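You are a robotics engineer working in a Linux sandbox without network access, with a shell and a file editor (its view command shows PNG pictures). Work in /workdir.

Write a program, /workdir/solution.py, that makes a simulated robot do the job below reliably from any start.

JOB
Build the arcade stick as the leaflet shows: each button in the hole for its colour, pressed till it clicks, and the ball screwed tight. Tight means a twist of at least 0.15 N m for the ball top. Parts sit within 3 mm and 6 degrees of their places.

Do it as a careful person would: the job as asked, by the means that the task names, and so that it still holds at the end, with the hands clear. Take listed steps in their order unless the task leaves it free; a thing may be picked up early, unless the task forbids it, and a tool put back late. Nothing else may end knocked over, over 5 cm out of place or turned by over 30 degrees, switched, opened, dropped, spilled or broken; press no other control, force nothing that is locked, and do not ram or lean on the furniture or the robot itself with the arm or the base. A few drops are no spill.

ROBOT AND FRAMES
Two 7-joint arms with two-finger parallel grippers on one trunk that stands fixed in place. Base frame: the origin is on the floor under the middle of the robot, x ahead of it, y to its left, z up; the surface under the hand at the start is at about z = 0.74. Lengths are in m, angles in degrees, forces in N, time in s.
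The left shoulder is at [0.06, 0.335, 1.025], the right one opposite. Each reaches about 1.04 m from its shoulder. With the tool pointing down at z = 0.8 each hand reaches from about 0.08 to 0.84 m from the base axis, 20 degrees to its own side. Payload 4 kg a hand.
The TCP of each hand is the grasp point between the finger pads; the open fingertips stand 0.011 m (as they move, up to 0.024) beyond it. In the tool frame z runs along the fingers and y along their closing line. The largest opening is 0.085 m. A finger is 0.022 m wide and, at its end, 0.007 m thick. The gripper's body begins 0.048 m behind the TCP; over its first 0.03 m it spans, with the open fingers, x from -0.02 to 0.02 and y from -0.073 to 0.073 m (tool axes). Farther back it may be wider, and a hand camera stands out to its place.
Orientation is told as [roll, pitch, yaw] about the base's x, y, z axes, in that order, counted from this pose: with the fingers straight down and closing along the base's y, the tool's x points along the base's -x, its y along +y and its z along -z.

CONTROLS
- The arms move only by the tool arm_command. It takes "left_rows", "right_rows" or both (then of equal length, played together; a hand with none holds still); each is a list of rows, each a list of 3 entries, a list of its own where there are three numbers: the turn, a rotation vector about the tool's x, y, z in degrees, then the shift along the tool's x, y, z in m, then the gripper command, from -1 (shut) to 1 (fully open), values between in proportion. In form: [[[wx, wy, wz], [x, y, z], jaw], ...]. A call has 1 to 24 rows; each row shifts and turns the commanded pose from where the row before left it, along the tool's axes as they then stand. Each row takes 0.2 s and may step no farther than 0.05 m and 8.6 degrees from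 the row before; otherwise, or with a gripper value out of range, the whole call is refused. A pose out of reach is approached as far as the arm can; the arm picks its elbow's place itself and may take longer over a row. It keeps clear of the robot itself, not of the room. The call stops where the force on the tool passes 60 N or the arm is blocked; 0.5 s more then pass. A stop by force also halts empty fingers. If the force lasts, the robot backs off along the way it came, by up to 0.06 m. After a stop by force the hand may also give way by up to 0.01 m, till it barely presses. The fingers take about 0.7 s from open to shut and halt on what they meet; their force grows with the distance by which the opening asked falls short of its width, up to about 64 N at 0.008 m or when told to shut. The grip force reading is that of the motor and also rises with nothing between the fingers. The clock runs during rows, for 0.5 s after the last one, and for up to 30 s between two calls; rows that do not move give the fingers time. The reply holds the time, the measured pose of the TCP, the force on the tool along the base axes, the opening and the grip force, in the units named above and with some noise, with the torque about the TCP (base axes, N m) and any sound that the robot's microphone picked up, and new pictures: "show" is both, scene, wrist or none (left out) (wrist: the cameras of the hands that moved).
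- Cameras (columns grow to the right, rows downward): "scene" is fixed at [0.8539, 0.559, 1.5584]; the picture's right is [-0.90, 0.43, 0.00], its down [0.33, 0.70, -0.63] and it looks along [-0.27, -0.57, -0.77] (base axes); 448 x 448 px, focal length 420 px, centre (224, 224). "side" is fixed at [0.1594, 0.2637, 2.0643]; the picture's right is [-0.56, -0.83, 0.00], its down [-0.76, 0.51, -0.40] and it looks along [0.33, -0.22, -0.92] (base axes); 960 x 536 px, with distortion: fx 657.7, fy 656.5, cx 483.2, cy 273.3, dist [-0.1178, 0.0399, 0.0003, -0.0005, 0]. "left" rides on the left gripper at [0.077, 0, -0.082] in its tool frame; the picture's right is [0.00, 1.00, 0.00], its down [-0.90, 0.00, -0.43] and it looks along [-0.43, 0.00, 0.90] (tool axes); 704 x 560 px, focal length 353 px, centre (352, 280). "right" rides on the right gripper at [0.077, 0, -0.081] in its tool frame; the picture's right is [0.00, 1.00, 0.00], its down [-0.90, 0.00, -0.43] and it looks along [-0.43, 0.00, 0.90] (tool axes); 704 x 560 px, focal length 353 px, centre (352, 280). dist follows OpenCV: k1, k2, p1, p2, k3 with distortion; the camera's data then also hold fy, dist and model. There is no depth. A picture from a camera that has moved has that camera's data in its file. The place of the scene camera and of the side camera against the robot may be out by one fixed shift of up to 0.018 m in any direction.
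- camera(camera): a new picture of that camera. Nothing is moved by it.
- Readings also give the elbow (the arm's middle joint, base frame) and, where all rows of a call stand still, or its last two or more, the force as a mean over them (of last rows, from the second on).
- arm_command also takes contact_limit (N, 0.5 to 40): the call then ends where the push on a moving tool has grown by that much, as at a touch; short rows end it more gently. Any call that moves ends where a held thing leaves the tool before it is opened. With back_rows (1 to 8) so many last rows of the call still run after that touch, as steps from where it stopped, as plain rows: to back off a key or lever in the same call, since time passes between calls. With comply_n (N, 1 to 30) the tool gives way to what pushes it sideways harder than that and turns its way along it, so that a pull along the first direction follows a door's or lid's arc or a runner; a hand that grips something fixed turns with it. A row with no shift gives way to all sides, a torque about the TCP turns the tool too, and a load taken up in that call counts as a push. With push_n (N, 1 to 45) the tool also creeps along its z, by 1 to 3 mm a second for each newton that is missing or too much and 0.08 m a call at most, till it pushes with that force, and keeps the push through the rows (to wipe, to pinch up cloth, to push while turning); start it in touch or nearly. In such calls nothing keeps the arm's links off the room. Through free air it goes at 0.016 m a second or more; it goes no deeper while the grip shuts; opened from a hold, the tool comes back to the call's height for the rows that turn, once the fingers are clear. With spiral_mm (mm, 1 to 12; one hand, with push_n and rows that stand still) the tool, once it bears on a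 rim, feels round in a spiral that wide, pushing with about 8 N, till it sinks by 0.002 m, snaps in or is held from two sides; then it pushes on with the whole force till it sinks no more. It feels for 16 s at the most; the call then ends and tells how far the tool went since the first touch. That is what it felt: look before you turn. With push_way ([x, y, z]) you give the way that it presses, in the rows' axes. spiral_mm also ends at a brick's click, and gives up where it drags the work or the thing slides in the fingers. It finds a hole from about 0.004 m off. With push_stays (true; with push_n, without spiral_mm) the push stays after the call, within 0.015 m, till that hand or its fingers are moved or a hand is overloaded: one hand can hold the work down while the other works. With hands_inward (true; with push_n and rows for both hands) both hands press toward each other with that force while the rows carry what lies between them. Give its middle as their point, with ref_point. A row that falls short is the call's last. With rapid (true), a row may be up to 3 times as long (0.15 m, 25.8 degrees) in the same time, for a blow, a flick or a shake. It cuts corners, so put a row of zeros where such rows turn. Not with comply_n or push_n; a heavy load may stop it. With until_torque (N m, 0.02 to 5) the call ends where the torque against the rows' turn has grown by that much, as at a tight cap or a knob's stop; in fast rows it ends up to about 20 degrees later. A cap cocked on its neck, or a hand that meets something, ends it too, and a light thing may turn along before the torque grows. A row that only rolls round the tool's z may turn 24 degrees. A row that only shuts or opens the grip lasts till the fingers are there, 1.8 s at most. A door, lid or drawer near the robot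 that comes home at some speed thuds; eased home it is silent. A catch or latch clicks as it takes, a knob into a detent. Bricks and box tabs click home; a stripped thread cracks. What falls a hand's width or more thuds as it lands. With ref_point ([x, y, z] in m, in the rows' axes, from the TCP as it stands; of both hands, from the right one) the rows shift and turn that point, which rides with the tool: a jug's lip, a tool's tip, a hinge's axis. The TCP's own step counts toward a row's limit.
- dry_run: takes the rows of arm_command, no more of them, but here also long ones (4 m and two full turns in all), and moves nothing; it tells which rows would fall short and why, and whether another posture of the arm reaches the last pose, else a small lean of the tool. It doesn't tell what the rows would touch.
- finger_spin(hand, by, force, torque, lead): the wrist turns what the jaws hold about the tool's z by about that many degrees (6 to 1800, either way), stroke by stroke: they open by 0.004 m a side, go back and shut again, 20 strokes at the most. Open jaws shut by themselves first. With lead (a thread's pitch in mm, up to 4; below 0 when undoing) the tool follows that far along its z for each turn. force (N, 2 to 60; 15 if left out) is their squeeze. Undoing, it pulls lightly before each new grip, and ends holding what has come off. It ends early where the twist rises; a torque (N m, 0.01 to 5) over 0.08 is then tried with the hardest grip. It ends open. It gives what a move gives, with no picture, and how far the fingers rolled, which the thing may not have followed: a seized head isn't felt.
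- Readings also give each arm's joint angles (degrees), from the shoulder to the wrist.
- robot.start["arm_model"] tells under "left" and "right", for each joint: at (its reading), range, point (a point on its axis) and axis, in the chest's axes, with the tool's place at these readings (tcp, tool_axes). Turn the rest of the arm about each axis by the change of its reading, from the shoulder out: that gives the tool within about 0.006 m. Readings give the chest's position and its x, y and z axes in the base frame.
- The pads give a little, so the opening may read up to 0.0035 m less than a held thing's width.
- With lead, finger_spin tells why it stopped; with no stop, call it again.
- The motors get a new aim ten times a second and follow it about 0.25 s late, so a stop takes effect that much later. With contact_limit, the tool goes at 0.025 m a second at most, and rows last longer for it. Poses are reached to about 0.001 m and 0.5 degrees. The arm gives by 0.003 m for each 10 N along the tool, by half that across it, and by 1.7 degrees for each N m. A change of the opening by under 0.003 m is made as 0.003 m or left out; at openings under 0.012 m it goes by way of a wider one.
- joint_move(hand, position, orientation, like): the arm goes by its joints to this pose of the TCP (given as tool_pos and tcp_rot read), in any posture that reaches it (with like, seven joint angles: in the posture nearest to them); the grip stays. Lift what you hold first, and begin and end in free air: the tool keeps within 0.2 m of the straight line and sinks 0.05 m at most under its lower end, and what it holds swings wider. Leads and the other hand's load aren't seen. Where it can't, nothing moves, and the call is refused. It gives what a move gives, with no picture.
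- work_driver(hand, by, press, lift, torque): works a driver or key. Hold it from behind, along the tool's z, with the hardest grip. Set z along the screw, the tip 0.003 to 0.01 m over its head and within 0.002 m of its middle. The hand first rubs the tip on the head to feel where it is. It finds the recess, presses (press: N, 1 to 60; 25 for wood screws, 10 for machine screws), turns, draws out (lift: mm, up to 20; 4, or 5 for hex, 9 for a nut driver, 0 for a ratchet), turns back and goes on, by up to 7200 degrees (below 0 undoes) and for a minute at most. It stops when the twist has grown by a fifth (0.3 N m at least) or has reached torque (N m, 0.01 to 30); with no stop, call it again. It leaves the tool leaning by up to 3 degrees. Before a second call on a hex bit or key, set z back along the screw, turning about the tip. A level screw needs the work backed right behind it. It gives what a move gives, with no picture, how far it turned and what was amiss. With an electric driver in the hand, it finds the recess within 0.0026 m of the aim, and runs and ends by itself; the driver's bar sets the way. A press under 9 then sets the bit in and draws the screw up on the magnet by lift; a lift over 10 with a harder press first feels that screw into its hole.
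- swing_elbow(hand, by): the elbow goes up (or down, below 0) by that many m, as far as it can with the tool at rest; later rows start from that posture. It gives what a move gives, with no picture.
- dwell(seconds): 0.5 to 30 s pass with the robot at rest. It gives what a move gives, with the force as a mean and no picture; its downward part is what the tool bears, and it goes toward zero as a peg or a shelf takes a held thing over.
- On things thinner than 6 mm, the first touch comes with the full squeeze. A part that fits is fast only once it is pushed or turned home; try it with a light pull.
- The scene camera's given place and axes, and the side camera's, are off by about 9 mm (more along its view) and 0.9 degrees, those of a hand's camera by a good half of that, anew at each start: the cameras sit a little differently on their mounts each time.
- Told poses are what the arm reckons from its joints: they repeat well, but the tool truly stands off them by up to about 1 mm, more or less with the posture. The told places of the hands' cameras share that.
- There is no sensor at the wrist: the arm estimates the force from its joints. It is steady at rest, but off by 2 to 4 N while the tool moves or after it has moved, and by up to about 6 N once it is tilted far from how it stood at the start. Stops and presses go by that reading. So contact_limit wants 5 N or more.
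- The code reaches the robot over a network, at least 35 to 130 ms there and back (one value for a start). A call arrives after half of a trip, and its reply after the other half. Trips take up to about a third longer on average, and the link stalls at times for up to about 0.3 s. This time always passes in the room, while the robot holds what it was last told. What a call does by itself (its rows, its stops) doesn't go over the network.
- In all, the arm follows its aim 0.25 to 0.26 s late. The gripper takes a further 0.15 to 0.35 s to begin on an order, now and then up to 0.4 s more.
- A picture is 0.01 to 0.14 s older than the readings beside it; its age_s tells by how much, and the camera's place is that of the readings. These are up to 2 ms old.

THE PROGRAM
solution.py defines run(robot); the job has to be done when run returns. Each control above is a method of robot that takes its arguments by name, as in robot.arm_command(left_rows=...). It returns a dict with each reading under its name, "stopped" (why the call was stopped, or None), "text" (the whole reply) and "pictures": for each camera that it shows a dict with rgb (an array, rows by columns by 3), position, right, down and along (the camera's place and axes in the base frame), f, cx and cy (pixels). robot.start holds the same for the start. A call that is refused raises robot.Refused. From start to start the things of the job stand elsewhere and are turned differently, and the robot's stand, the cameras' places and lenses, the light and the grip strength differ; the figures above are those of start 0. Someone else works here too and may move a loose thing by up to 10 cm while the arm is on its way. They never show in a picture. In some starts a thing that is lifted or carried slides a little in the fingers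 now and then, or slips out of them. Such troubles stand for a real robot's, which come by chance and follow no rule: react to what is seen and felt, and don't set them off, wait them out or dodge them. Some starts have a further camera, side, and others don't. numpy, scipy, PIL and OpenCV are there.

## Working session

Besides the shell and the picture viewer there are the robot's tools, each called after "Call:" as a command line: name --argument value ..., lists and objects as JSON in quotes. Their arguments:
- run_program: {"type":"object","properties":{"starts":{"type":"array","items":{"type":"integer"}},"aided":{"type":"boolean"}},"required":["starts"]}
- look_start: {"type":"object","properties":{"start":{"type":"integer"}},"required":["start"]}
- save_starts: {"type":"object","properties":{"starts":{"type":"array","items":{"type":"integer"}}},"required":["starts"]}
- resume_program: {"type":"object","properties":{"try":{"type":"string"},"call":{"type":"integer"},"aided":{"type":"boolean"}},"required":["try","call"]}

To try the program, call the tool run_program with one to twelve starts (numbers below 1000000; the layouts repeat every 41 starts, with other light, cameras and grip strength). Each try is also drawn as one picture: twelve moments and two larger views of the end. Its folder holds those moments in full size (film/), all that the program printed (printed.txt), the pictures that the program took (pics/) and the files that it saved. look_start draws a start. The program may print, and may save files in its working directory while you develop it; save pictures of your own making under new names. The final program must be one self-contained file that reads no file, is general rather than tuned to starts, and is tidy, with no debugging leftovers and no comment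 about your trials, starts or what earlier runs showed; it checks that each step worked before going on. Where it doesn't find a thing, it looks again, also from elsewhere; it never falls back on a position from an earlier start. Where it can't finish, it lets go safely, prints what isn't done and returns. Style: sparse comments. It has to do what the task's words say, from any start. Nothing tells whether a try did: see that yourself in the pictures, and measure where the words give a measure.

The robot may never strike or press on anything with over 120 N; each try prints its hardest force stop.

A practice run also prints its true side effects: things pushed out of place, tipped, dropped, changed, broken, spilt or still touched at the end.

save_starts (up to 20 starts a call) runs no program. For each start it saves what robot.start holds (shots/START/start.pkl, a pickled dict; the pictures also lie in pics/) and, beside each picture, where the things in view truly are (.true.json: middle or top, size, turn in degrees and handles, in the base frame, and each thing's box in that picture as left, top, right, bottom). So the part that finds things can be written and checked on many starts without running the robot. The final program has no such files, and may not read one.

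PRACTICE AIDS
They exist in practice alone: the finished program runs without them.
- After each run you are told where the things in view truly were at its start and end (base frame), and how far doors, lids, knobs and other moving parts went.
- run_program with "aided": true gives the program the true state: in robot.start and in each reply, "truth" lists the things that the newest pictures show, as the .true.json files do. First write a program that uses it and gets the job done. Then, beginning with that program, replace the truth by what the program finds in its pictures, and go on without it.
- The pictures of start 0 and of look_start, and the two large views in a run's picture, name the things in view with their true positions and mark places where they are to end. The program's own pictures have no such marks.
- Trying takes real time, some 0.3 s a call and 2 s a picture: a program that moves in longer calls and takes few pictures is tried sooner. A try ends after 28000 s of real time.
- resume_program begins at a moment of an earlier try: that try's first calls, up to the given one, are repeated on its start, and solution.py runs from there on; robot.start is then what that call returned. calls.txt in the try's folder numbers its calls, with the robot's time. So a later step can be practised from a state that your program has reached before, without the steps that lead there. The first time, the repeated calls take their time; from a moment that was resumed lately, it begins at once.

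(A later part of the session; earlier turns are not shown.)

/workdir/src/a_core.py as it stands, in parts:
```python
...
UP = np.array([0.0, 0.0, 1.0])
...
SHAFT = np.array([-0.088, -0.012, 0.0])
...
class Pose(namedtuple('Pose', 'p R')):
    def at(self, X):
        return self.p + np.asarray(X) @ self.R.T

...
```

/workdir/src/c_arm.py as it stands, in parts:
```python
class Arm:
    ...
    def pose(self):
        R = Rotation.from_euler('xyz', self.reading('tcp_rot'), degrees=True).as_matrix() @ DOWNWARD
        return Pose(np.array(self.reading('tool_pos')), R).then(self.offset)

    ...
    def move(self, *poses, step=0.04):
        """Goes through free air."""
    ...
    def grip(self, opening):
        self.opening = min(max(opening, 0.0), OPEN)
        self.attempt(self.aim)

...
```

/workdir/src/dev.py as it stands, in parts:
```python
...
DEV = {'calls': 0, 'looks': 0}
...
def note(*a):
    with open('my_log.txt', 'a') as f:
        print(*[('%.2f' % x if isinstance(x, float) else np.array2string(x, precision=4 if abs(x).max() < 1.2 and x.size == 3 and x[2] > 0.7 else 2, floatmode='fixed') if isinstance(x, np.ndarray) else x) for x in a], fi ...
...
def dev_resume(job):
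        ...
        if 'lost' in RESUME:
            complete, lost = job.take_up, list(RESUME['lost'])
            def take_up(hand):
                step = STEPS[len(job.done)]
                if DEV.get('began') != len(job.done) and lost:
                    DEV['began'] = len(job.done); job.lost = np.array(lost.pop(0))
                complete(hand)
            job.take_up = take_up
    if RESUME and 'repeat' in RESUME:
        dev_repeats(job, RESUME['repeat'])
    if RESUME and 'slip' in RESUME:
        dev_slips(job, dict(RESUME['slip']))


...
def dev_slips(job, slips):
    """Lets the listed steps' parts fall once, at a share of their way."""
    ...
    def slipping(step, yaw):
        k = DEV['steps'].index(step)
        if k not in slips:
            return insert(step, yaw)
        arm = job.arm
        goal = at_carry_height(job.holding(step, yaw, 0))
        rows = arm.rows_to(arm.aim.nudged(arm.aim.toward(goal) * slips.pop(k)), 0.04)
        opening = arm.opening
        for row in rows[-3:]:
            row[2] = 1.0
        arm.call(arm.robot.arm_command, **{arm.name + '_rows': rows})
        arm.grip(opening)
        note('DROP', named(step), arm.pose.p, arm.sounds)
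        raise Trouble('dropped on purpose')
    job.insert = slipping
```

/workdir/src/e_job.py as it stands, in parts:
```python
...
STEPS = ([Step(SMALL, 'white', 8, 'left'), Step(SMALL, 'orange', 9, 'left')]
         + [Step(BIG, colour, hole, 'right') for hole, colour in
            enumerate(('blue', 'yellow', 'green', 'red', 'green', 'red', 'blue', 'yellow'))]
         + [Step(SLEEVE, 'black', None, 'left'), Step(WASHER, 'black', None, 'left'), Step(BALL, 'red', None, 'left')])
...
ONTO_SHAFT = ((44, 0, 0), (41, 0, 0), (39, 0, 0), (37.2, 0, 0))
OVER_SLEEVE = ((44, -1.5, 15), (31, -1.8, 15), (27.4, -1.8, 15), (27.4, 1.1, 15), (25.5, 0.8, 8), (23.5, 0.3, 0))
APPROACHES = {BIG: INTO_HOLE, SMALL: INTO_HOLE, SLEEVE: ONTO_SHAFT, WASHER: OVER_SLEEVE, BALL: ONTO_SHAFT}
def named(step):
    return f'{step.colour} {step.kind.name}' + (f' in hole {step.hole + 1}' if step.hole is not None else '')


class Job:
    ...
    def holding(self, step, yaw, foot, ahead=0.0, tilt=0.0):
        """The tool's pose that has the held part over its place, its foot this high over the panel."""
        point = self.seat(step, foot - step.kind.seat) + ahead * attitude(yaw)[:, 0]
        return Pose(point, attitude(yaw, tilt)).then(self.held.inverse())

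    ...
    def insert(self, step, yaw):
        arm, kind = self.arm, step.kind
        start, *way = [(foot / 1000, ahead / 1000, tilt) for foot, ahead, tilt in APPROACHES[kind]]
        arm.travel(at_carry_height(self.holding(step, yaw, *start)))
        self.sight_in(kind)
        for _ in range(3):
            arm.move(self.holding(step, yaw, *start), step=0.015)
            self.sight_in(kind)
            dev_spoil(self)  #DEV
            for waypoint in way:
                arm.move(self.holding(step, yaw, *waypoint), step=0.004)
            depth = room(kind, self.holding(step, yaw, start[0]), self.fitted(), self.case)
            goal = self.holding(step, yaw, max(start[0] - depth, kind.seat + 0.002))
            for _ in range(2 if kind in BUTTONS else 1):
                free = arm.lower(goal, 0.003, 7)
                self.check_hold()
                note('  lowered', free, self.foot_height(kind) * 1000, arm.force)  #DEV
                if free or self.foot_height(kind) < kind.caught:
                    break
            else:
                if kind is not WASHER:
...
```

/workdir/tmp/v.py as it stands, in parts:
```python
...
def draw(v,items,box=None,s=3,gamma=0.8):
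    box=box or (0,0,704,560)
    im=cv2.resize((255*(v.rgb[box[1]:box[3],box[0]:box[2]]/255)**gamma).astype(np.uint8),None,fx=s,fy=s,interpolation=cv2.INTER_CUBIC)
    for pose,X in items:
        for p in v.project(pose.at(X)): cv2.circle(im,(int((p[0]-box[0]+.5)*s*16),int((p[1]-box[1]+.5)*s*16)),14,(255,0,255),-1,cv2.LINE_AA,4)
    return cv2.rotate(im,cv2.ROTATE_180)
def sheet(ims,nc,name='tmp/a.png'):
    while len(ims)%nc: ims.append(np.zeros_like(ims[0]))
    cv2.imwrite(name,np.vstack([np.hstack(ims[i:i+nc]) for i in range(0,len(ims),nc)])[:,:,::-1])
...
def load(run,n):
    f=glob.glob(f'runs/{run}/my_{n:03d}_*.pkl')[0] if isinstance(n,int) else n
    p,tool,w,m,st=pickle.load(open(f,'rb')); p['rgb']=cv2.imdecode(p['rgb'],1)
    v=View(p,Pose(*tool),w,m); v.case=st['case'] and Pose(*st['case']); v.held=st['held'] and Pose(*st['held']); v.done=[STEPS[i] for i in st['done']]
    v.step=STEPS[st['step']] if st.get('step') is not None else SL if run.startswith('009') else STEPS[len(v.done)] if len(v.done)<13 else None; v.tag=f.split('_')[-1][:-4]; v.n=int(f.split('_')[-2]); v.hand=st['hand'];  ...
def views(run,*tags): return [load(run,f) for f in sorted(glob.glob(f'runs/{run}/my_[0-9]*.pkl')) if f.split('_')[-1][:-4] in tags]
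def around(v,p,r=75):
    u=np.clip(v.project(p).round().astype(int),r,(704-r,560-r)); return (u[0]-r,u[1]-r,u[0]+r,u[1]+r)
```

```bash
cd /workdir && for d in runs/022_*; do echo "== $d"; grep -hE 'STEP|lowered|  in |TROUBLE|spoil' $d/my_log.txt | sed -e 's/  */ /g' | awk '/STEP/{printf "\n%s %s %s:", $1,$2,$3; next} /spoil/{printf " sp%s%s%s%s", $2,$3,$4,$5; next} /lowered/{printf " L%s/%s", substr($2,1,1), $3; next} /^ in/{printf " in%s |", $5; next} {printf " %s", $0}'; echo; done
```

```text
== runs/022_start10

STEP black sleeve: LF/25.96 in0.97 |
STEP black dust: sp[-0.000.00-0.00] LT/4.43 in4.05 | sp[-0.070.000.24] LT/4.44 in4.35 | sp[0.50-0.140.14] LT/4.65 in4.01 | sp[0.19-0.340.46] LT/4.55 in4.66 | LT/3.52 in4.01 |
STEP red ball: LF/31.09 in30.21 |
== runs/022_start11

STEP black sleeve: LT/1.79 in2.04 |
STEP black dust: sp[-0.00-0.00-0.00] LT/5.45 in6.01 | sp[0.31-0.09-0.25] LT/5.71 in6.06 | sp[-0.440.120.38] LT/5.99 in6.81 | sp[0.500.260.49] LT/6.50 in6.55 | LT/6.46 in6.50 |
STEP red ball: LT/30.75 in30.57 |
== runs/022_start13

STEP black sleeve: LT/1.31 in2.01 |
STEP black dust: sp[0.000.000.00] LT/4.89 in5.33 | sp[-0.080.00-0.26] LT/4.63 in5.75 | sp[-0.110.33-0.44] LT/4.44 in5.73 | sp[0.33-0.180.36] LT/5.41 in5.59 | LT/5.82 in5.91 |
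STEP red ball: LT/30.66 in31.08 |
== runs/022_start15

STEP black sleeve: LF/25.81 in0.90 |
STEP black dust: sp[-0.00-0.000.00] LT/5.07 in5.37 | sp[0.15-0.26-0.37] LT/3.99 in4.63 | sp[-0.070.130.42] LT/4.84 in4.82 | sp[-0.48-0.030.20] LF/23.80 in25.45 | sp[-0.48-0.030.20] LF/23.63 in24.95 | sp[-0.48-0.030.20] LF/23.92 in25.16 | TROUBLE it did not go in
STEP black dust: sp[0.000.00-0.00] LT/4.82 in5.17 | sp[0.120.330.21] LT/4.77 in5.42 | sp[-0.23-0.100.40] LF/23.36 in24.78 | sp[-0.23-0.100.40] LF/26.02 in26.62 | sp[-0.23-0.100.40] LF/24.91 in25.44 | TROUBLE it did not go in
STEP black dust: sp[0.00-0.000.00] LF/24.52 in24.30 | sp[0.00-0.000.00] LT/3.96 in4.85 | sp[0.59-0.300.02] LT/5.44 in5.01 | sp[0.30-0.350.27] LT/4.74 in5.52 | sp[0.200.120.20] LT/5.82 in5.21 | LT/4.89 in5.58 |
STEP red ball: LF/30.33 in30.55 |
== runs/022_start17

STEP black sleeve: LT/1.59 in2.44 |
STEP black dust: sp[-0.000.000.00] LT/5.65 in5.75 | sp[0.24-0.120.04] LF/24.49 in24.66 | sp[0.24-0.120.04] LT/4.49 in5.01 | sp[-0.200.240.08] LT/4.83 in8.36 | sp[-0.550.090.24] LT/7.89 in8.41 | LT/8.60 in8.92 |
STEP red ball: LF/31.62 in31.88 |
== runs/022_start18

STEP black sleeve: LF/25.76 in0.36 |
STEP black dust: sp[-0.00-0.00-0.00] LT/5.58 in5.62 | sp[-0.020.240.26] LF/19.21 in23.89 | sp[-0.020.240.26] LT/10.97 in11.14 | sp[0.560.050.37] LT/11.56 in11.49 | sp[-0.49-0.04-0.29] LF/25.72 in28.30 | sp[-0.49-0.04-0.29] LF/26.33 in25.58 | sp[-0.49-0.04-0.29] TROUBLE the left arm fell short
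STEP black dust: sp[0.00-0.00-0.00] LT/5.64 in5.58 | sp[-0.330.35-0.48] LT/5.28 in5.49 | sp[-0.040.08-0.06] LT/9.58 in10.22 | sp[-0.470.01-0.10] LT/10.64 in10.74 | LT/9.97 in10.58 |
STEP red ball: TROUBLE it is no longer where it was
STEP red ball: LF/31.38 in31.42 |
== runs/022_start2

STEP black sleeve: LF/26.68 in0.90 |
STEP black dust: sp[-0.000.00-0.00] LT/5.52 in5.22 | sp[-0.27-0.28-0.23] LT/5.39 in5.92 | sp[0.12-0.030.47] LT/7.27 in7.82 | sp[-0.41-0.24-0.27] LT/6.45 in7.98 | LT/6.23 in7.42 |
STEP red ball: LT/31.08 in30.64 |
== runs/022_start20

STEP black sleeve: LT/1.71 in2.73 |
STEP black dust: sp[-0.000.000.00] LT/4.41 in4.40 | sp[-0.200.050.40] LT/5.13 in5.56 | sp[-0.140.380.04] LF/25.72 in26.38 | sp[-0.140.380.04] LT/5.75 in6.16 | sp[-0.46-0.21-0.44] LT/5.47 in5.99 | LT/5.79 in5.90 |
STEP red ball: LT/31.54 in31.71 |
== runs/022_start5

STEP black sleeve: LT/1.48 in1.82 |
STEP black dust: sp[-0.00-0.000.00] LT/4.00 in3.91 | sp[0.24-0.23-0.35] LT/4.27 in3.48 | sp[-0.170.210.20] LT/3.38 in3.75 | sp[0.50-0.26-0.00] LT/4.45 in3.11 | LT/3.13 in3.12 |
STEP red ball: LF/30.11 in30.72 |
== runs/022_start8

STEP black sleeve: LT/1.71 in2.09 |
STEP black dust: sp[0.00-0.000.00] LT/6.25 in5.22 | sp[-0.37-0.160.48] LF/25.24 in26.42 | sp[-0.37-0.160.48] LT/8.63 in9.77 | sp[-0.600.050.25] LT/8.96 in9.13 | sp[-0.48-0.05-0.32] LT/6.95 in8.09 | LT/8.36 in9.07 |
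STEP red ball: LT/31.42 in31.72 |
```

```bash
cd /workdir && cat tmp/v.py | head -60; grep -n -A75 'STEP black dust' runs/022_start15/my_log.txt | sed -n 1,130p
```

```text
import pickle,sys,time,json,glob
DEV={}
exec(open('/workdir/src/a_core.py').read()); exec(open('/workdir/src/b_view.py').read())
np.set_printoptions(precision=2,suppress=True,linewidth=170)
def tool_of(l,h): return Pose(np.array(l[h+'_tool_pos']),Rotation.from_euler('xyz',l[h+'_tcp_rot'],degrees=True).as_matrix()@DOWNWARD)
def old(run,name,h,mount=np.zeros(6)):
    p,l,t=pickle.load(open(f'runs/{run}/my_{name}.pkl','rb'))
    v=View(p,tool_of(l,h),l[h+'_width'],mount); v.truth=t; return v
def shot(s,h):
    l=pickle.load(open(f'shots/{s}/start.pkl','rb')); v=View(l['pictures'][h],tool_of(l,h),l[h+'_width'],np.zeros(6))
    v.truth=json.load(open(f'shots/{s}/pics/000_{h}.true.json'))['things']; return v
def draw(v,items,box=None,s=3,gamma=0.8):
    box=box or (0,0,704,560)
    im=cv2.resize((255*(v.rgb[box[1]:box[3],box[0]:box[2]]/255)**gamma).astype(np.uint8),None,fx=s,fy=s,interpolation=cv2.INTER_CUBIC)
    for pose,X in items:
        for p in v.project(pose.at(X)): cv2.circle(im,(int((p[0]-box[0]+.5)*s*16),int((p[1]-box[1]+.5)*s*16)),14,(255,0,255),-1,cv2.LINE_AA,4)
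    return cv2.rotate(im,cv2.ROTATE_180)
def sheet(ims,nc,name='tmp/a.png'):
    while len(ims)%nc: ims.append(np.zeros_like(ims[0]))
    cv2.imwrite(name,np.vstack([np.hstack(ims[i:i+nc]) for i in range(0,len(ims),nc)])[:,:,::-1])
exec(open('/workdir/src/c_arm.py').read()); exec(open('/workdir/src/d_plan.py').read()); exec(open('/workdir/src/e_job.py').read())
SL=STEPS[10]
def note(*a): print(*a)
def load(run,n):
    f=glob.glob(f'runs/{run}/my_{n:03d}_*.pkl')[0] if isinstance(n,int) else n
    p,tool,w,m,st=pickle.load(open(f,'rb')); p['rgb']=cv2.imdecode(p['rgb'],1)
    v=View(p,Pose(*tool),w,m); v.case=st['case'] and Pose(*st['case']); v.held=st['held'] and Pose(*st['held']); v.done=[STEPS[i] for i in st['done']]
    v.step=STEPS[st['step']] if st.get('step') is not None else SL if run.startswith('009') else STEPS[len(v.done)] if len(v.done)<13 else None; v.tag=f.split('_')[-1][:-4]; v.n=int(f.split('_')[-2]); v.hand=st['hand']; v.call=st['call']; v.run=run; v.truth=st.get('truth'); return v
def views(run,*tags): return [load(run,f) for f in sorted(glob.glob(f'runs/{run}/my_[0-9]*.pkl')) if f.split('_')[-1][:-4] in tags]
def around(v,p,r=75):
    u=np.clip(v.project(p).round().astype(int),r,(704-r,560-r)); return (u[0]-r,u[1]-r,u[0]+r,u[1]+r)
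31:STEP black dust washer t 55.00 call 48 look 13
32- look 13 survey
33-  seen bal/red(0.587,0.249)2.00 dus/bla(0.668,0.289)1.72
34-  plan 0.68 tilt 4 yaw 15.68 w 37.70 -5.92
35- look 14 pre
36-  near [ 0.36  0.22 -0.00] 1.94
37- look 15 pre
38-  near [ 0.17  0.08 -0.00] 1.65
39-  both [0.33 0.24 0.18] [0.6684 0.2893 0.7572] 0.88
40-  grip 36.70 36.40 [-0.9, 1.0, -0.3]
41- look 16 low
42-  held [0.01 0.16 0.20] [-0.01  0.79] 1.26 1.26
43-  track [-0.12  0.06 -0.29] 0.95
44- look 17 low
45-  held [ 0.01 -0.01 -0.25] [0.03 0.24] 1.31 1.31
46-  track [-0.04 -0.05  0.06] 0.90
47-  spoil [-0.00 -0.00  0.00]
48-  lowered True 5.07 [0.30 1.30 1.40]
49- look 18 in
50-  held [-0.00 -0.12 -0.13] [ 0.04 -0.24] 1.05 1.05
51-  in lowest 5.16 foot 5.37 [0.30 1.20 1.40]
52-REPEAT
53- look 19 low
54-  held [ 0.01  0.23 -0.41] [0.04 0.69] 1.24 1.24
55-  track [-0.11 -0.03 -0.04] 0.95
56- look 20 low
57-  held [ 0.02 -0.24  0.38] [0.04 0.56] 1.22 1.22
58-  track [ 0.21 -0.10  0.18] 0.90
59-  spoil [ 0.15 -0.26 -0.37]
60-  lowered True 3.99 [-0.10  3.10  0.50]
61- look 21 in
62-  held [-0.00  0.31  0.12] [ 0.03 -0.23] 1.13 1.13
63-  in lowest 4.81 foot 4.63 [-0.10  3.10  0.50]
64-REPEAT
65- look 22 low
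66-  held [ 0.00  0.24 -0.42] [0.04 0.72] 1.27 1.27
67-  track [-0.14  0.11 -0.19] 0.95
68- look 23 low
69-  held [ 0.01 -0.07  0.43] [0.03 0.57] 1.34 1.34
70-  track [ 0.25 -0.04  0.05] 0.90
71-  spoil [-0.07  0.13  0.42]
72-  lowered True 4.84 [0.30 2.00 0.00]
73- look 24 in
74-  held [-0.02 -0.02 -0.73] [ 0.04 -0.06] 1.17 1.17
75-  in lowest 5.65 foot 4.82 [0.30 2.10 0.10]
76-REPEAT
77- look 25 low
78-  held [0.01 0.23 0.22] [0.03 1.14] 1.16 1.16
79-  track [0.03 0.08 0.19] 0.94
80- look 26 low
81-  held [ 0.01 -0.19 -0.72] [0.05 0.25] 1.29 1.29
82-  track [ 0.03 -0.13 -0.37] 0.90
83-  spoil [-0.48 -0.03  0.20]
84-  lowered False 23.80 [0.30 1.90 0.70]
85- look 27 in
86-  held [0.0326 0.1749 0.8276] [0.04 1.82] 1.28 1.28
87-  in lowest 4.94 foot 25.45 [0.30 2.10 0.70]
88- look 28 low
89-  held [ 0.00  0.14 -0.48] [0.03 0.47] 1.18 1.18
90-  track [-0.00  0.23  0.29] 0.91
91-  spoil [-0.48 -0.03  0.20]
92-  lowered False 23.63 [ 1.30  0.90 -1.90]
93- look 29 in
94-  held [0.0281 0.1306 0.8387] [0.03 0.71] 1.19 1.19
95-  in lowest 5.90 foot 24.95 [ 1.40  0.90 -2.10]
96- look 30 low
97-  held [ 0.01 -0.08 -0.22] [0.03 0.25] 1.16 1.16
98-  track [ 0.15 -0.18  0.09] 0.92
99-  spoil [-0.48 -0.03  0.20]
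100-  lowered False 23.92 [0.80 0.70 0.50]
101- look 31 in
102-  held [ 0.03 -0.23  0.57] [0.03 2.43] 1.29 1.29
103-  in lowest 6.87 foot 25.16 [0.90 0.70 0.50]
104-TROUBLE it did not go in
105:STEP black dust washer t 164.70 call 156 look 32
106- look 32 survey
107-  seen bal/red(0.587,0.249)1.96 dus/bla(0.667,0.288)1.82
108-  plan 0.68 tilt 4 yaw 15.59 w 37.70 -5.92
109- look 33 pre
110-  near [-0.15  0.08 -0.00] 1.92
111- look 34 pre
112-  near [ 0.49 -0.25 -0.00] 1.49
113-  both [-0.25 -0.13  0.54] [0.6664 0.2881 0.7575] 0.85
114-  grip 36.00 32.30 [1.5, 1.6, 0.0]
115- look 35 low
116-  held [ 0.03 -0.36  0.02] [-0.01  0.88] 1.26 1.26
117-  track [ 0.06  0.11 -0.09] 0.94
118- look 36 low
119-  held [ 0.01 -0.20 -0.19] [-0.01  0.34] 1.30 1.30
120-  track [-0.21 -0.12 -0.10] 0.90
121-  spoil [ 0.00  0.00 -0.00]
122-  lowered True 4.82 [0.30 2.10 0.20]
123- look 37 in
124-  held [0.00 0.35 0.06] [-0.03 -0.00] 1.12 1.12
125-  in lowest 5.26 foot 5.17 [0.30 2.20 0.20]
126-REPEAT
127- look 38 low
128-  held [ 0.03 -0.41  0.05] [-0.03  1.44] 1.22 1.22
129-  track [0.23 0.02 0.01] 0.95
130- look 39 low
131-  held [ 0.02  0.26 -0.18] [-0.03  0.13] 1.25 1.25
132-  track [-0.07  0.25 -0.13] 0.90
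133-  spoil [0.12 0.33 0.21]
134-  lowered True 4.77 [1.0000 1.0000 1.0000]
135- look 40 in
136-  held [ 0.01 -0.29  0.22] [-0.02 -0.20] 1.13 1.13
137-  in lowest 5.60 foot 5.42 [1.0000 1.0000 1.0000]
138-REPEAT
139- look 41 low
140-  held [ 0.02 -0.30 -0.23] [-0.01  1.89] 1.23 1.23
141-  track [ 0.27 -0.27  0.19] 0.94
142- look 42 low
143-  held [ 0.04 -0.27  0.47] [-0.01  0.41] 1.24 1.24
144-  track [-0.13 -0.02  0.13] 0.90
145-  spoil [-0.23 -0.10  0.40]
146-  lowered False 23.36 [ 1.10  2.20 -2.00]
147- look 43 in
148-  held [ 0.01 -0.03 -0.41] [-0.05  1.33] 1.19 1.19
149-  in lowest 6.26 foot 24.78 [ 0.40  1.90 -0.40]
150- look 44 low
151-  held [ 0.00  0.20 -0.42] [-0.01 -0.22] 1.16 1.16
152-  track [ 0.19  0.15 -0.09] 0.90
153-  spoil [-0.23 -0.10  0.40]
154-  lowered False 26.02 [0.70 2.40 1.70]
155- look 45 in
156-  held [0.03 0.14 0.33] [-0.03  2.42] 1.25 1.25
157-  in lowest 6.04 foot 26.62 [1.20 1.00 0.10]
158- look 46 low
159-  held [ 0.02  0.17 -0.04] [-0.02  0.34] 1.15 1.15
160-  track [ 0.07  0.16 -0.25] 0.91
```

```bash
cd /workdir && cat > tmp/t20.py <<'E'
exec(open('tmp/v.py').read())
ims=[]
for run,ns in (('022_start15',(26,27,29,43,45,18)),('022_start18',None)):
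    vs=[load(run,n) for n in ns] if ns else [v for v in views(run,'in')][1:7]
    for v in vs:
        p=v.case.at(SHAFT)+UP*0.027
        im=draw(v,[],around(v,p,70),s=2,gamma=0.55)
        cv2.putText(im,f'{run[-2:]} {v.n}',(4,16),0,0.5,(255,255,0),1)
        ims.append(im)
sheet(ims,4)
E
python tmp/t20.py; python - <<'E'
import re
L=open('/workdir/runs/022_start15/my_calls.txt').read().split('\n')
for l in L:
    if not l: continue
    n=int(l.split()[0])
    if 108<=n<=126: print(l[:175], l[l.rfind("['"):][:200] if "['" in l else '')
E
```

```text
108 116.6 l [0.699, 0.0249, 0.8202] [0.1, -5.1, -5.7] e [ 0.51 -0.38  0.22] F [0.3, 2.1, 0.1] [-0.43, 0.08, 0.11] w 0.0364 34.2 [19.9, 65.9, -22.2, 40.0, 23.4, 72.3, 150.7] [0 
110 119.1 l [0.6987, 0.0255, 0.8653] [0.1, -5.1, -5.7] e [0.05 0.38 0.27] F [-0.7, 1.1, 0.7] [-0.21, 0.07, 0.1] w 0.0364 34.1 [20.2, 63.7, -22.6, 36.4, 22.9, 77.9, 151.7] [0.4 
111 120.0 l [0.6986, 0.025, 0.8829] [0.1, -5.1, -5.7] e [-0.06 -0.11  0.  ] F [0.5, 0.6, 1.5] [-0.06, 0.03, 0.06] w 0.0364 34.1 [20.6, 63.2, -22.7, 34.1, 22.7, 80.5, 152.3] [0 
112 121.1 l [0.6925, 0.0272, 0.8831] [0.1, -18.6, -6.0] e [-0.08  0.97  0.31] F [1.2, 1.7, -0.5] [-0.19, 0.25, -0.05] w 0.0364 33.7 [17.6, 52.0, -25.0, 62.8, 34.0, 54.6, 138.5 
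113 122.1 l [0.6924, 0.0268, 0.8826] [0.1, -18.5, -6.1] e [-0.19  0.57 -0.19] F [0.8, 1.7, -0.5] [-0.2, 0.16, -0.05] w 0.0364 34.2 [17.6, 52.2, -25.0, 62.5, 33.9, 54.8, 138.7] 
115 123.3 l [0.6922, 0.0262, 0.8576] [0.1, -19.9, -6.0] e [-0.1   0.14 -0.21] F [-0.2, 0.9, -0.6] [-0.27, -0.14, -0.03] w 0.0364 34.1 [18.2, 52.9, -23.4, 66.3, 35.8, 49.4, 135 
116 124.3 l [0.6922, 0.0263, 0.8579] [0.1, -19.9, -6.0] e [-0.1   0.24  0.09] F [0.2, 1.1, -0.3] [-0.3, -0.08, -0.04] w 0.0364 33.9 [18.2, 52.8, -23.4, 66.2, 35.8, 49.5, 135.7 
118 126.1 l [0.6921, 0.0258, 0.8455] [0.0, -20.4, -5.9] e [-0.18 -0.34  0.54] F [0.7, 1.5, -0.7] [-0.32, 0.1, 0.06] w 0.0364 34.3 [18.4, 53.4, -22.6, 67.6, 36.6, 47.2, 134.4]  
119 126.9 l [0.6922, 0.0261, 0.8411] [0.1, -20.2, -5.9] e [-0.04 -0.05 -0.22] F [0.3, 2.1, -0.1] [-0.46, 0.01, -0.02] w 0.0364 33.9 [18.4, 53.8, -22.6, 67.6, 36.7, 47.0, 134.3 
120 127.7 l [0.6944, 0.0259, 0.841] [0.1, -20.0, -5.9] e [-0.79  0.06 -0.35] F [-3.4, 1.8, -0.7] [-0.19, -0.18, 0.07] w 0.0364 33.8 [18.4, 54.2, -22.7, 66.7, 36.5, 47.6, 134.8 
121 128.4 l [0.697, 0.0255, 0.8408] [-0.3, -13.5, -5.9] e [-0.06 -0.15  0.79] F [-1.6, 0.6, 0.1] [-0.07, -0.08, 0.1] w 0.0364 33.8 [17.8, 58.1, -24.5, 56.2, 30.5, 58.4, 142.8] 
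122 129.3 l [0.6996, 0.0251, 0.8398] [0.1, -5.3, -5.9] e [ 0.32 -0.32  1.42] F [-1.0, 2.6, 2.8] [-0.35, 0.01, 0.0] w 0.0364 34.0 [19.0, 65.3, -26.3, 38.8, 27.0, 74.8, 149.9] [ 
123 130.6 l [0.6995, 0.0248, 0.839] [0.1, -5.3, -6.0] e [ 0.54 -0.66 19.12] F [0.3, 1.9, 0.7] [-0.39, 0.11, 0.12] w 0.0364 33.4 [19.0, 65.4, -26.3, 38.8, 27.0, 74.8, 150.0] [0 
124 131.6 l [0.6997, 0.025, 0.8396] [0.1, -5.3, -6.0] e [ 0.77 -0.49  0.6 ] F [0.3, 2.1, 0.7] [-0.41, 0.12, 0.13] w 0.0364 33.7 [19.0, 65.3, -26.3, 38.8, 27.0, 74.8, 149.9] [0 
126 133.3 l [0.6995, 0.0251, 0.8581] [0.1, -5.4, -6.0] e [ 0.33 -0.23  0.34] F [0.0, 2.8, -0.7] [-0.67, 0.12, 0.04] w 0.0364 34.2 [19.2, 64.4, -26.5, 37.3, 26.7, 77.0, 150.4]  
```

View /workdir/tmp/a.png

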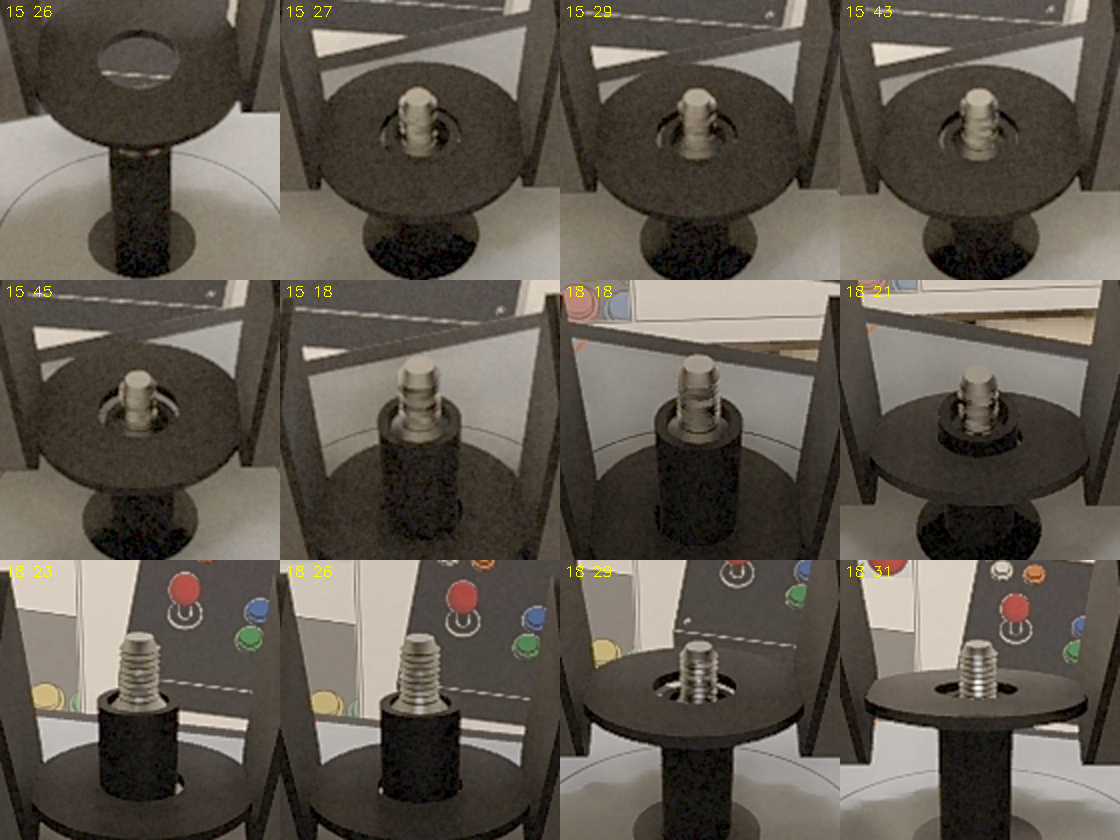

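```bash
cd /workdir && ls runs | cut -d_ -f1 | uniq -c | tr '\n' ' '; echo; grep -l 'thud' runs/*/my_calls.txt; grep -h 'thud' runs/*/my_calls.txt | cut -c1-110; grep -c . runs/*/printed.txt | grep -v ':0'
```

```text
      1 003       4 004       1 005       1 006       3 007       2 008       2 009       2 010       2 011       1 012       2 013       6 014       1 015      10 016       3 017       1 018       1 019       1 020       4 021      10 022 
runs/017_start15/my_calls.txt
runs/017_start3/my_calls.txt
runs/017_start7/my_calls.txt
32 41.4 l [0.6823, 0.1134, 0.8838] [-0.1, -19.8, 3.4] e [0.09 0.92 0.96] F [1.1, 0.2, 0.7] [-0.25, 0.23, -0.1]
55 70.2 l [0.6426, 0.1748, 0.8825] [0.0, -12.0, 6.5] e [-0.73 -0.8  -0.38] F [-0.3, 2.0, -1.0] [-0.4, 0.01, -0
77 97.1 l [0.6922, 0.1079, 0.8827] [-0.3, -4.0, 1.2] e [-0.16 -0.2  -0.21] F [-0.2, 3.2, -0.5] [-0.51, -0.02, 
140 170.3 r [0.6139, -0.198, 0.8833] [-0.1, 0.1, -7.4] e [ 0.54 -0.07  0.05] F [-1.2, -1.3, 0.4] [0.11, -0.16,
161 194.4 r [0.5661, -0.1466, 0.8829] [0.0, 0.2, -0.5] e [ 0.52  0.43 -0.37] F [-0.4, -0.9, -0.2] [0.06, -0.01
203 243.5 r [0.5618, -0.0986, 0.883] [-0.1, -0.1, 5.5] e [ 0.52  0.23 -0.2 ] F [-0.1, -0.6, 0.5] [-0.01, -0.02
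245 290.9 r [0.5634, -0.1782, 0.8829] [-0.2, -0.2, -4.7] e [ 0.25  0.16 -0.4 ] F [-0.5, -0.8, 0.6] [-0.02, -0.
266 314.5 r [0.5679, -0.1078, 0.8832] [0.0, -0.1, 3.3] e [-0.18  0.32  0.01] F [-0.6, -1.5, 0.1] [0.18, -0.1, 
32 42.3 l [0.5037, 0.1944, 0.8826] [-0.1, -0.2, 2.0] e [-0.53  0.03 -0.46] F [-0.1, 1.9, 1.2] [-0.19, 0.12, 0.
53 67.4 l [0.5019, 0.0744, 0.8827] [0.2, 0.0, -10.6] e [-0.33  0.34 -0.34] F [-2.1, 0.3, 0.4] [-0.15, -0.2, 0.
74 92.8 l [0.5366, 0.114, 0.8836] [0.0, -0.2, -5.2] e [-0.1   0.17  0.6 ] F [-1.7, 1.0, -0.4] [-0.27, -0.18, -
116 143.9 l [0.5931, 0.1198, 0.8828] [-0.1, -0.2, -3.1] e [ 0.06 -0.1  -0.25] F [-1.7, 2.8, 0.7] [-0.43, -0.12
151 188.5 r [0.5719, -0.1103, 0.8835] [-0.1, -0.3, 2.8] e [0.7  0.33 0.17] F [0.2, -0.2, -1.9] [0.06, 0.0, 0.0
214 262.5 r [0.6337, -0.1781, 0.8829] [-0.2, -0.2, -6.3] e [-0.1   0.01 -0.39] F [0.9, -0.2, -2.5] [0.19, 0.17
235 287.2 r [0.548, -0.1285, 0.8834] [-0.1, 0.1, 2.2] e [0.17 0.11 0.14] F [1.1, -0.4, -2.7] [0.18, 0.15, 0.1]
33 43.1 l [0.4714, 0.105, 0.8833] [0.1, 0.3, -8.8] e [-0.65  0.1  -0.11] F [-0.6, 0.1, 0.5] [0.19, 0.12, -0.13
54 67.9 l [0.5172, 0.1155, 0.8835] [0.1, -0.1, -5.4] e [-0.77  0.13  0.03] F [0.4, 0.6, 0.4] [-0.06, 0.39, 0.0
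174 213.6 r [0.6479, -0.1712, 0.8835] [-0.2, -0.3, -4.6] e [ 0.19 -0.54  0.  ] F [1.2, 0.1, 2.5] [0.0, 0.13, -
258 310.3 r [0.5527, -0.28, 0.884] [0.0, -0.2, -23.8] e [-0.02 -0.4   0.51] F [3.1, -0.9, -1.9] [0.25, 0.49, -
278 338.4 r [0.6378, -0.1475, 0.8835] [-0.1, 0.1, -2.6] e [ 0.25 -0.18 -0.03] F [1.2, -0.7, -1.8] [0.2, 0.25, 
runs/003_start0/printed.txt:32
runs/004_start0/printed.txt:30
runs/004_start12/printed.txt:30
runs/004_start2/printed.txt:30
runs/004_start8/printed.txt:30
runs/005_start0/printed.txt:147
runs/006_start0/printed.txt:62
runs/007_start21/printed.txt:36
runs/007_start3/printed.txt:36
runs/007_start7/printed.txt:36
runs/008_start7/printed.txt:1
runs/009_start11/printed.txt:1
runs/009_start3/printed.txt:1
runs/010_start3/printed.txt:1
runs/012_start3/printed.txt:1
runs/014_start6/printed.txt:1
runs/016_start10/printed.txt:7
runs/016_start13/printed.txt:8
runs/016_start15/printed.txt:17
runs/016_start17/printed.txt:2
runs/016_start18/printed.txt:17
runs/017_start15/printed.txt:13
runs/017_start3/printed.txt:13
runs/017_start7/printed.txt:13
runs/021_start10/printed.txt:9
runs/021_start13/printed.txt:1
runs/021_start15/printed.txt:1
runs/021_start18/printed.txt:1
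runs/022_start15/printed.txt:2
runs/022_start18/printed.txt:2
```

```bash
cd /workdir && for f in runs/01[0-9]_*/printed.txt runs/02[01]_*/printed.txt; do if [ -s $f ]; then echo "$f: $(head -c 300 $f | tr '\n' '|')"; fi; done; grep -n -B12 -A3 'no longer' runs/022_start18/my_log.txt
```

```text
runs/010_start3/printed.txt: Not done: it did not go in|
runs/012_start3/printed.txt: Not done: |
runs/014_start6/printed.txt: Not done: button green 4|
runs/016_start10/printed.txt: The white small button in hole 9: it is no longer where it was.|The black dust washer: the left arm fell short.|The black dust washer: it was not found within reach.|The black dust washer: it was not found within reach.|The black dust washer: it was not found within reach.|Not done: the black dust w
runs/016_start13/printed.txt: The yellow button in hole 2: it is no longer where it was.|The black sleeve: the left arm fell short.|The black sleeve: it was not found within reach.|The black sleeve: it was not found within reach.|The black sleeve: it was not found within reach.|Not done: the black sleeve.|Not done: the black dus
runs/016_start15/printed.txt: The white small button in hole 9: it is no longer where it was.|The white small button in hole 9: it was not found within reach.|The white small button in hole 9: it is no longer where it was.|The white small button in hole 9: it was not found within reach.|Not done: the white small button in hole 9
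runs/016_start17/printed.txt: The blue button in hole 1: it is no longer where it was.|The black dust washer: it did not go in.|
runs/016_start18/printed.txt: The white small button in hole 9: the left arm was stopped: stopped in row 10 (left hand): the held thing left the tool; the commanded pose is now the measured one.|The white small button in hole 9: it was not found within reach.|The white small button in hole 9: it was not found within reach.|The w
runs/017_start15/printed.txt: Not done: the white small button in hole 9.|Not done: the orange small button in hole 10.|Not done: the blue button in hole 1.|Not done: the yellow button in hole 2.|Not done: the green button in hole 3.|Not done: the red button in hole 4.|Not done: the green button in hole 5.|Not done: the red butt
runs/017_start3/printed.txt: Not done: the white small button in hole 9.|Not done: the orange small button in hole 10.|Not done: the blue button in hole 1.|Not done: the yellow button in hole 2.|Not done: the green button in hole 3.|Not done: the red button in hole 4.|Not done: the green button in hole 5.|Not done: the red butt
runs/017_start7/printed.txt: Not done: the white small button in hole 9.|Not done: the orange small button in hole 10.|Not done: the blue button in hole 1.|Not done: the yellow button in hole 2.|Not done: the green button in hole 3.|Not done: the red button in hole 4.|Not done: the green button in hole 5.|Not done: the red butt
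runs/021_start10/printed.txt: The black dust washer: it is not between the fingers.|The black dust washer: it was not found within reach.|The black dust washer: it was not found within reach.|The black dust washer: it was not found within reach.|The black dust washer: it was not found within reach.|The black dust washer: it was 
runs/021_start13/printed.txt: The blue button in hole 1: it is no longer where it was.|
runs/021_start15/printed.txt: The white small button in hole 9: the left arm was stopped: stopped in row 9 (left hand): the held thing left the tool; the commanded pose is now the measured one.|
runs/021_start18/printed.txt: The red ball top: it did not go in.|
176-  in lowest 10.16 foot 10.58 [-2.20  1.00  0.50]
177- look 51 placed
178-  track [-0.05 -0.20 -0.03] 0.86
179-  placed [-0.03 -0.10 -0.16] 1.26 1.37 []
180-STEP red ball top t 303.10 call 261 look 52
181- look 52 survey
182-  seen bal/red(0.620,0.264)1.93
183-  plan 1.16 tilt 8 yaw 12.79 w 34.30 -3.21
184- look 53 pre
185-  near [-0.30  0.49  0.00] 1.77
186- look 54 pre
187-  near [-7.18  0.90  0.00] 0.43
188:TROUBLE it is no longer where it was
189-STEP red ball top t 315.70 call 271 look 55
190- look 55 survey
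191-  seen bal/red(0.598,0.286)2.00
```

```bash
cd /workdir
python - <<'E'
import re
p='src/e_job.py'; s=open(p).read()
s=s.replace("(27.4, 1.1, 15), (25.5, 0.8, 8), (23.5, 0.3, 0))","(27.4, 0.7, 15), (25.5, 0.4, 8), (23.5, 0, 0))")
s=s.replace("""        for _ in range(3):
            arm.move(self.holding(step, yaw, *start), step=0.015)""","""        for shift in (0, -0.0005, 0.0005):
            arm.move(self.holding(step, yaw, *start), step=0.015)""")
s=s.replace("""            for waypoint in way:
                arm.move(self.holding(step, yaw, *waypoint), step=0.004)""","""            for foot, ahead, tilt in way:
                arm.move(self.holding(step, yaw, foot, ahead + shift, tilt), step=0.004)""")
s=s.replace("goal = self.holding(step, yaw, max(start[0] - depth, kind.seat + 0.002))","goal = self.holding(step, yaw, max(start[0] - depth, kind.seat + 0.002), shift)")
open(p,'w').write(s)
p='src/dev.py'; s=open(p).read()
s=s.replace("""    if RESUME and 'repeat' in RESUME:""","""    if RESUME and 'lottery' in RESUME:
        rng = np.random.default_rng(int(job.arms['left'].pose.p[0] * 1e4) + int(job.arms['right'].pose.p[1] * -1e4) + RESUME['seed'])
        steps, drops = RESUME['lottery'][rng.integers(len(RESUME['lottery']))]
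        STEPS[:] = [DEV['steps'][k] for k in steps]
        slips = {k: float(rng.uniform(0.3, 1.0)) for k in drops}
        note('LOTTERY', steps, slips)
        dev_slips(job, slips)
        whole = job.complete
        def go_on(step):
            job.dropped = False
            if not whole(step):
                note('FAILED', named(step)); STEPS.remove(step)
            return True
        job.complete = go_on
    if RESUME and 'repeat' in RESUME:""",1)
s=s.replace("""        arm.grip(opening)
        note('DROP'""","""        arm.grip(opening)
        job.lost_at = arm.pose.p
        note('DROP'""")
open(p,'w').write(s)
E
cat > src/resume.py <<'E'
RESUME = {'seed': 1, 'lottery': [([0, 1, 2, 3], [0, 1, 2, 3]), ([0, 1, 2, 3], [0, 1, 2, 3]), ([0, 2, 10], [0, 2, 10]), ([0, 1, 10, 11], [0, 1, 11]), ([0, 10, 11, 12], [0, 12])]}
E
./build.sh; sed -n '/def complete/,/return False/p' src/e_job.py; grep -n 'dropped' src/e_job.py
```

```text
1389 solution.py
    def complete(self, step):
        """Tries a step a few times, in the end with the other hand too."""
        self.placed, self.lost, self.decoys, self.failed = False, None, [], []
        other = 'left' if step.hand == 'right' else 'right'
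        for hand in [step.hand] * 5 + [other] * 2:
            try:
                self.let_go()
                self.take_up(hand)
                self.carry_out(step)
                self.done.append(step)
                return True
            except Trouble as trouble:
                note('TROUBLE', trouble)  #DEV
                print(f'The {named(step)}: {trouble}.')
        return False
29:        self.dropped = False
170:        for poses, parts in chain(() if self.dropped else self.survey(step), self.search(step)):
243:            self.held, self.lost, self.dropped = None, arm.pose.p, True
320:            self.dropped = True
338:        self.placed, self.lost, self.dropped = False, self.seat(step), True
```

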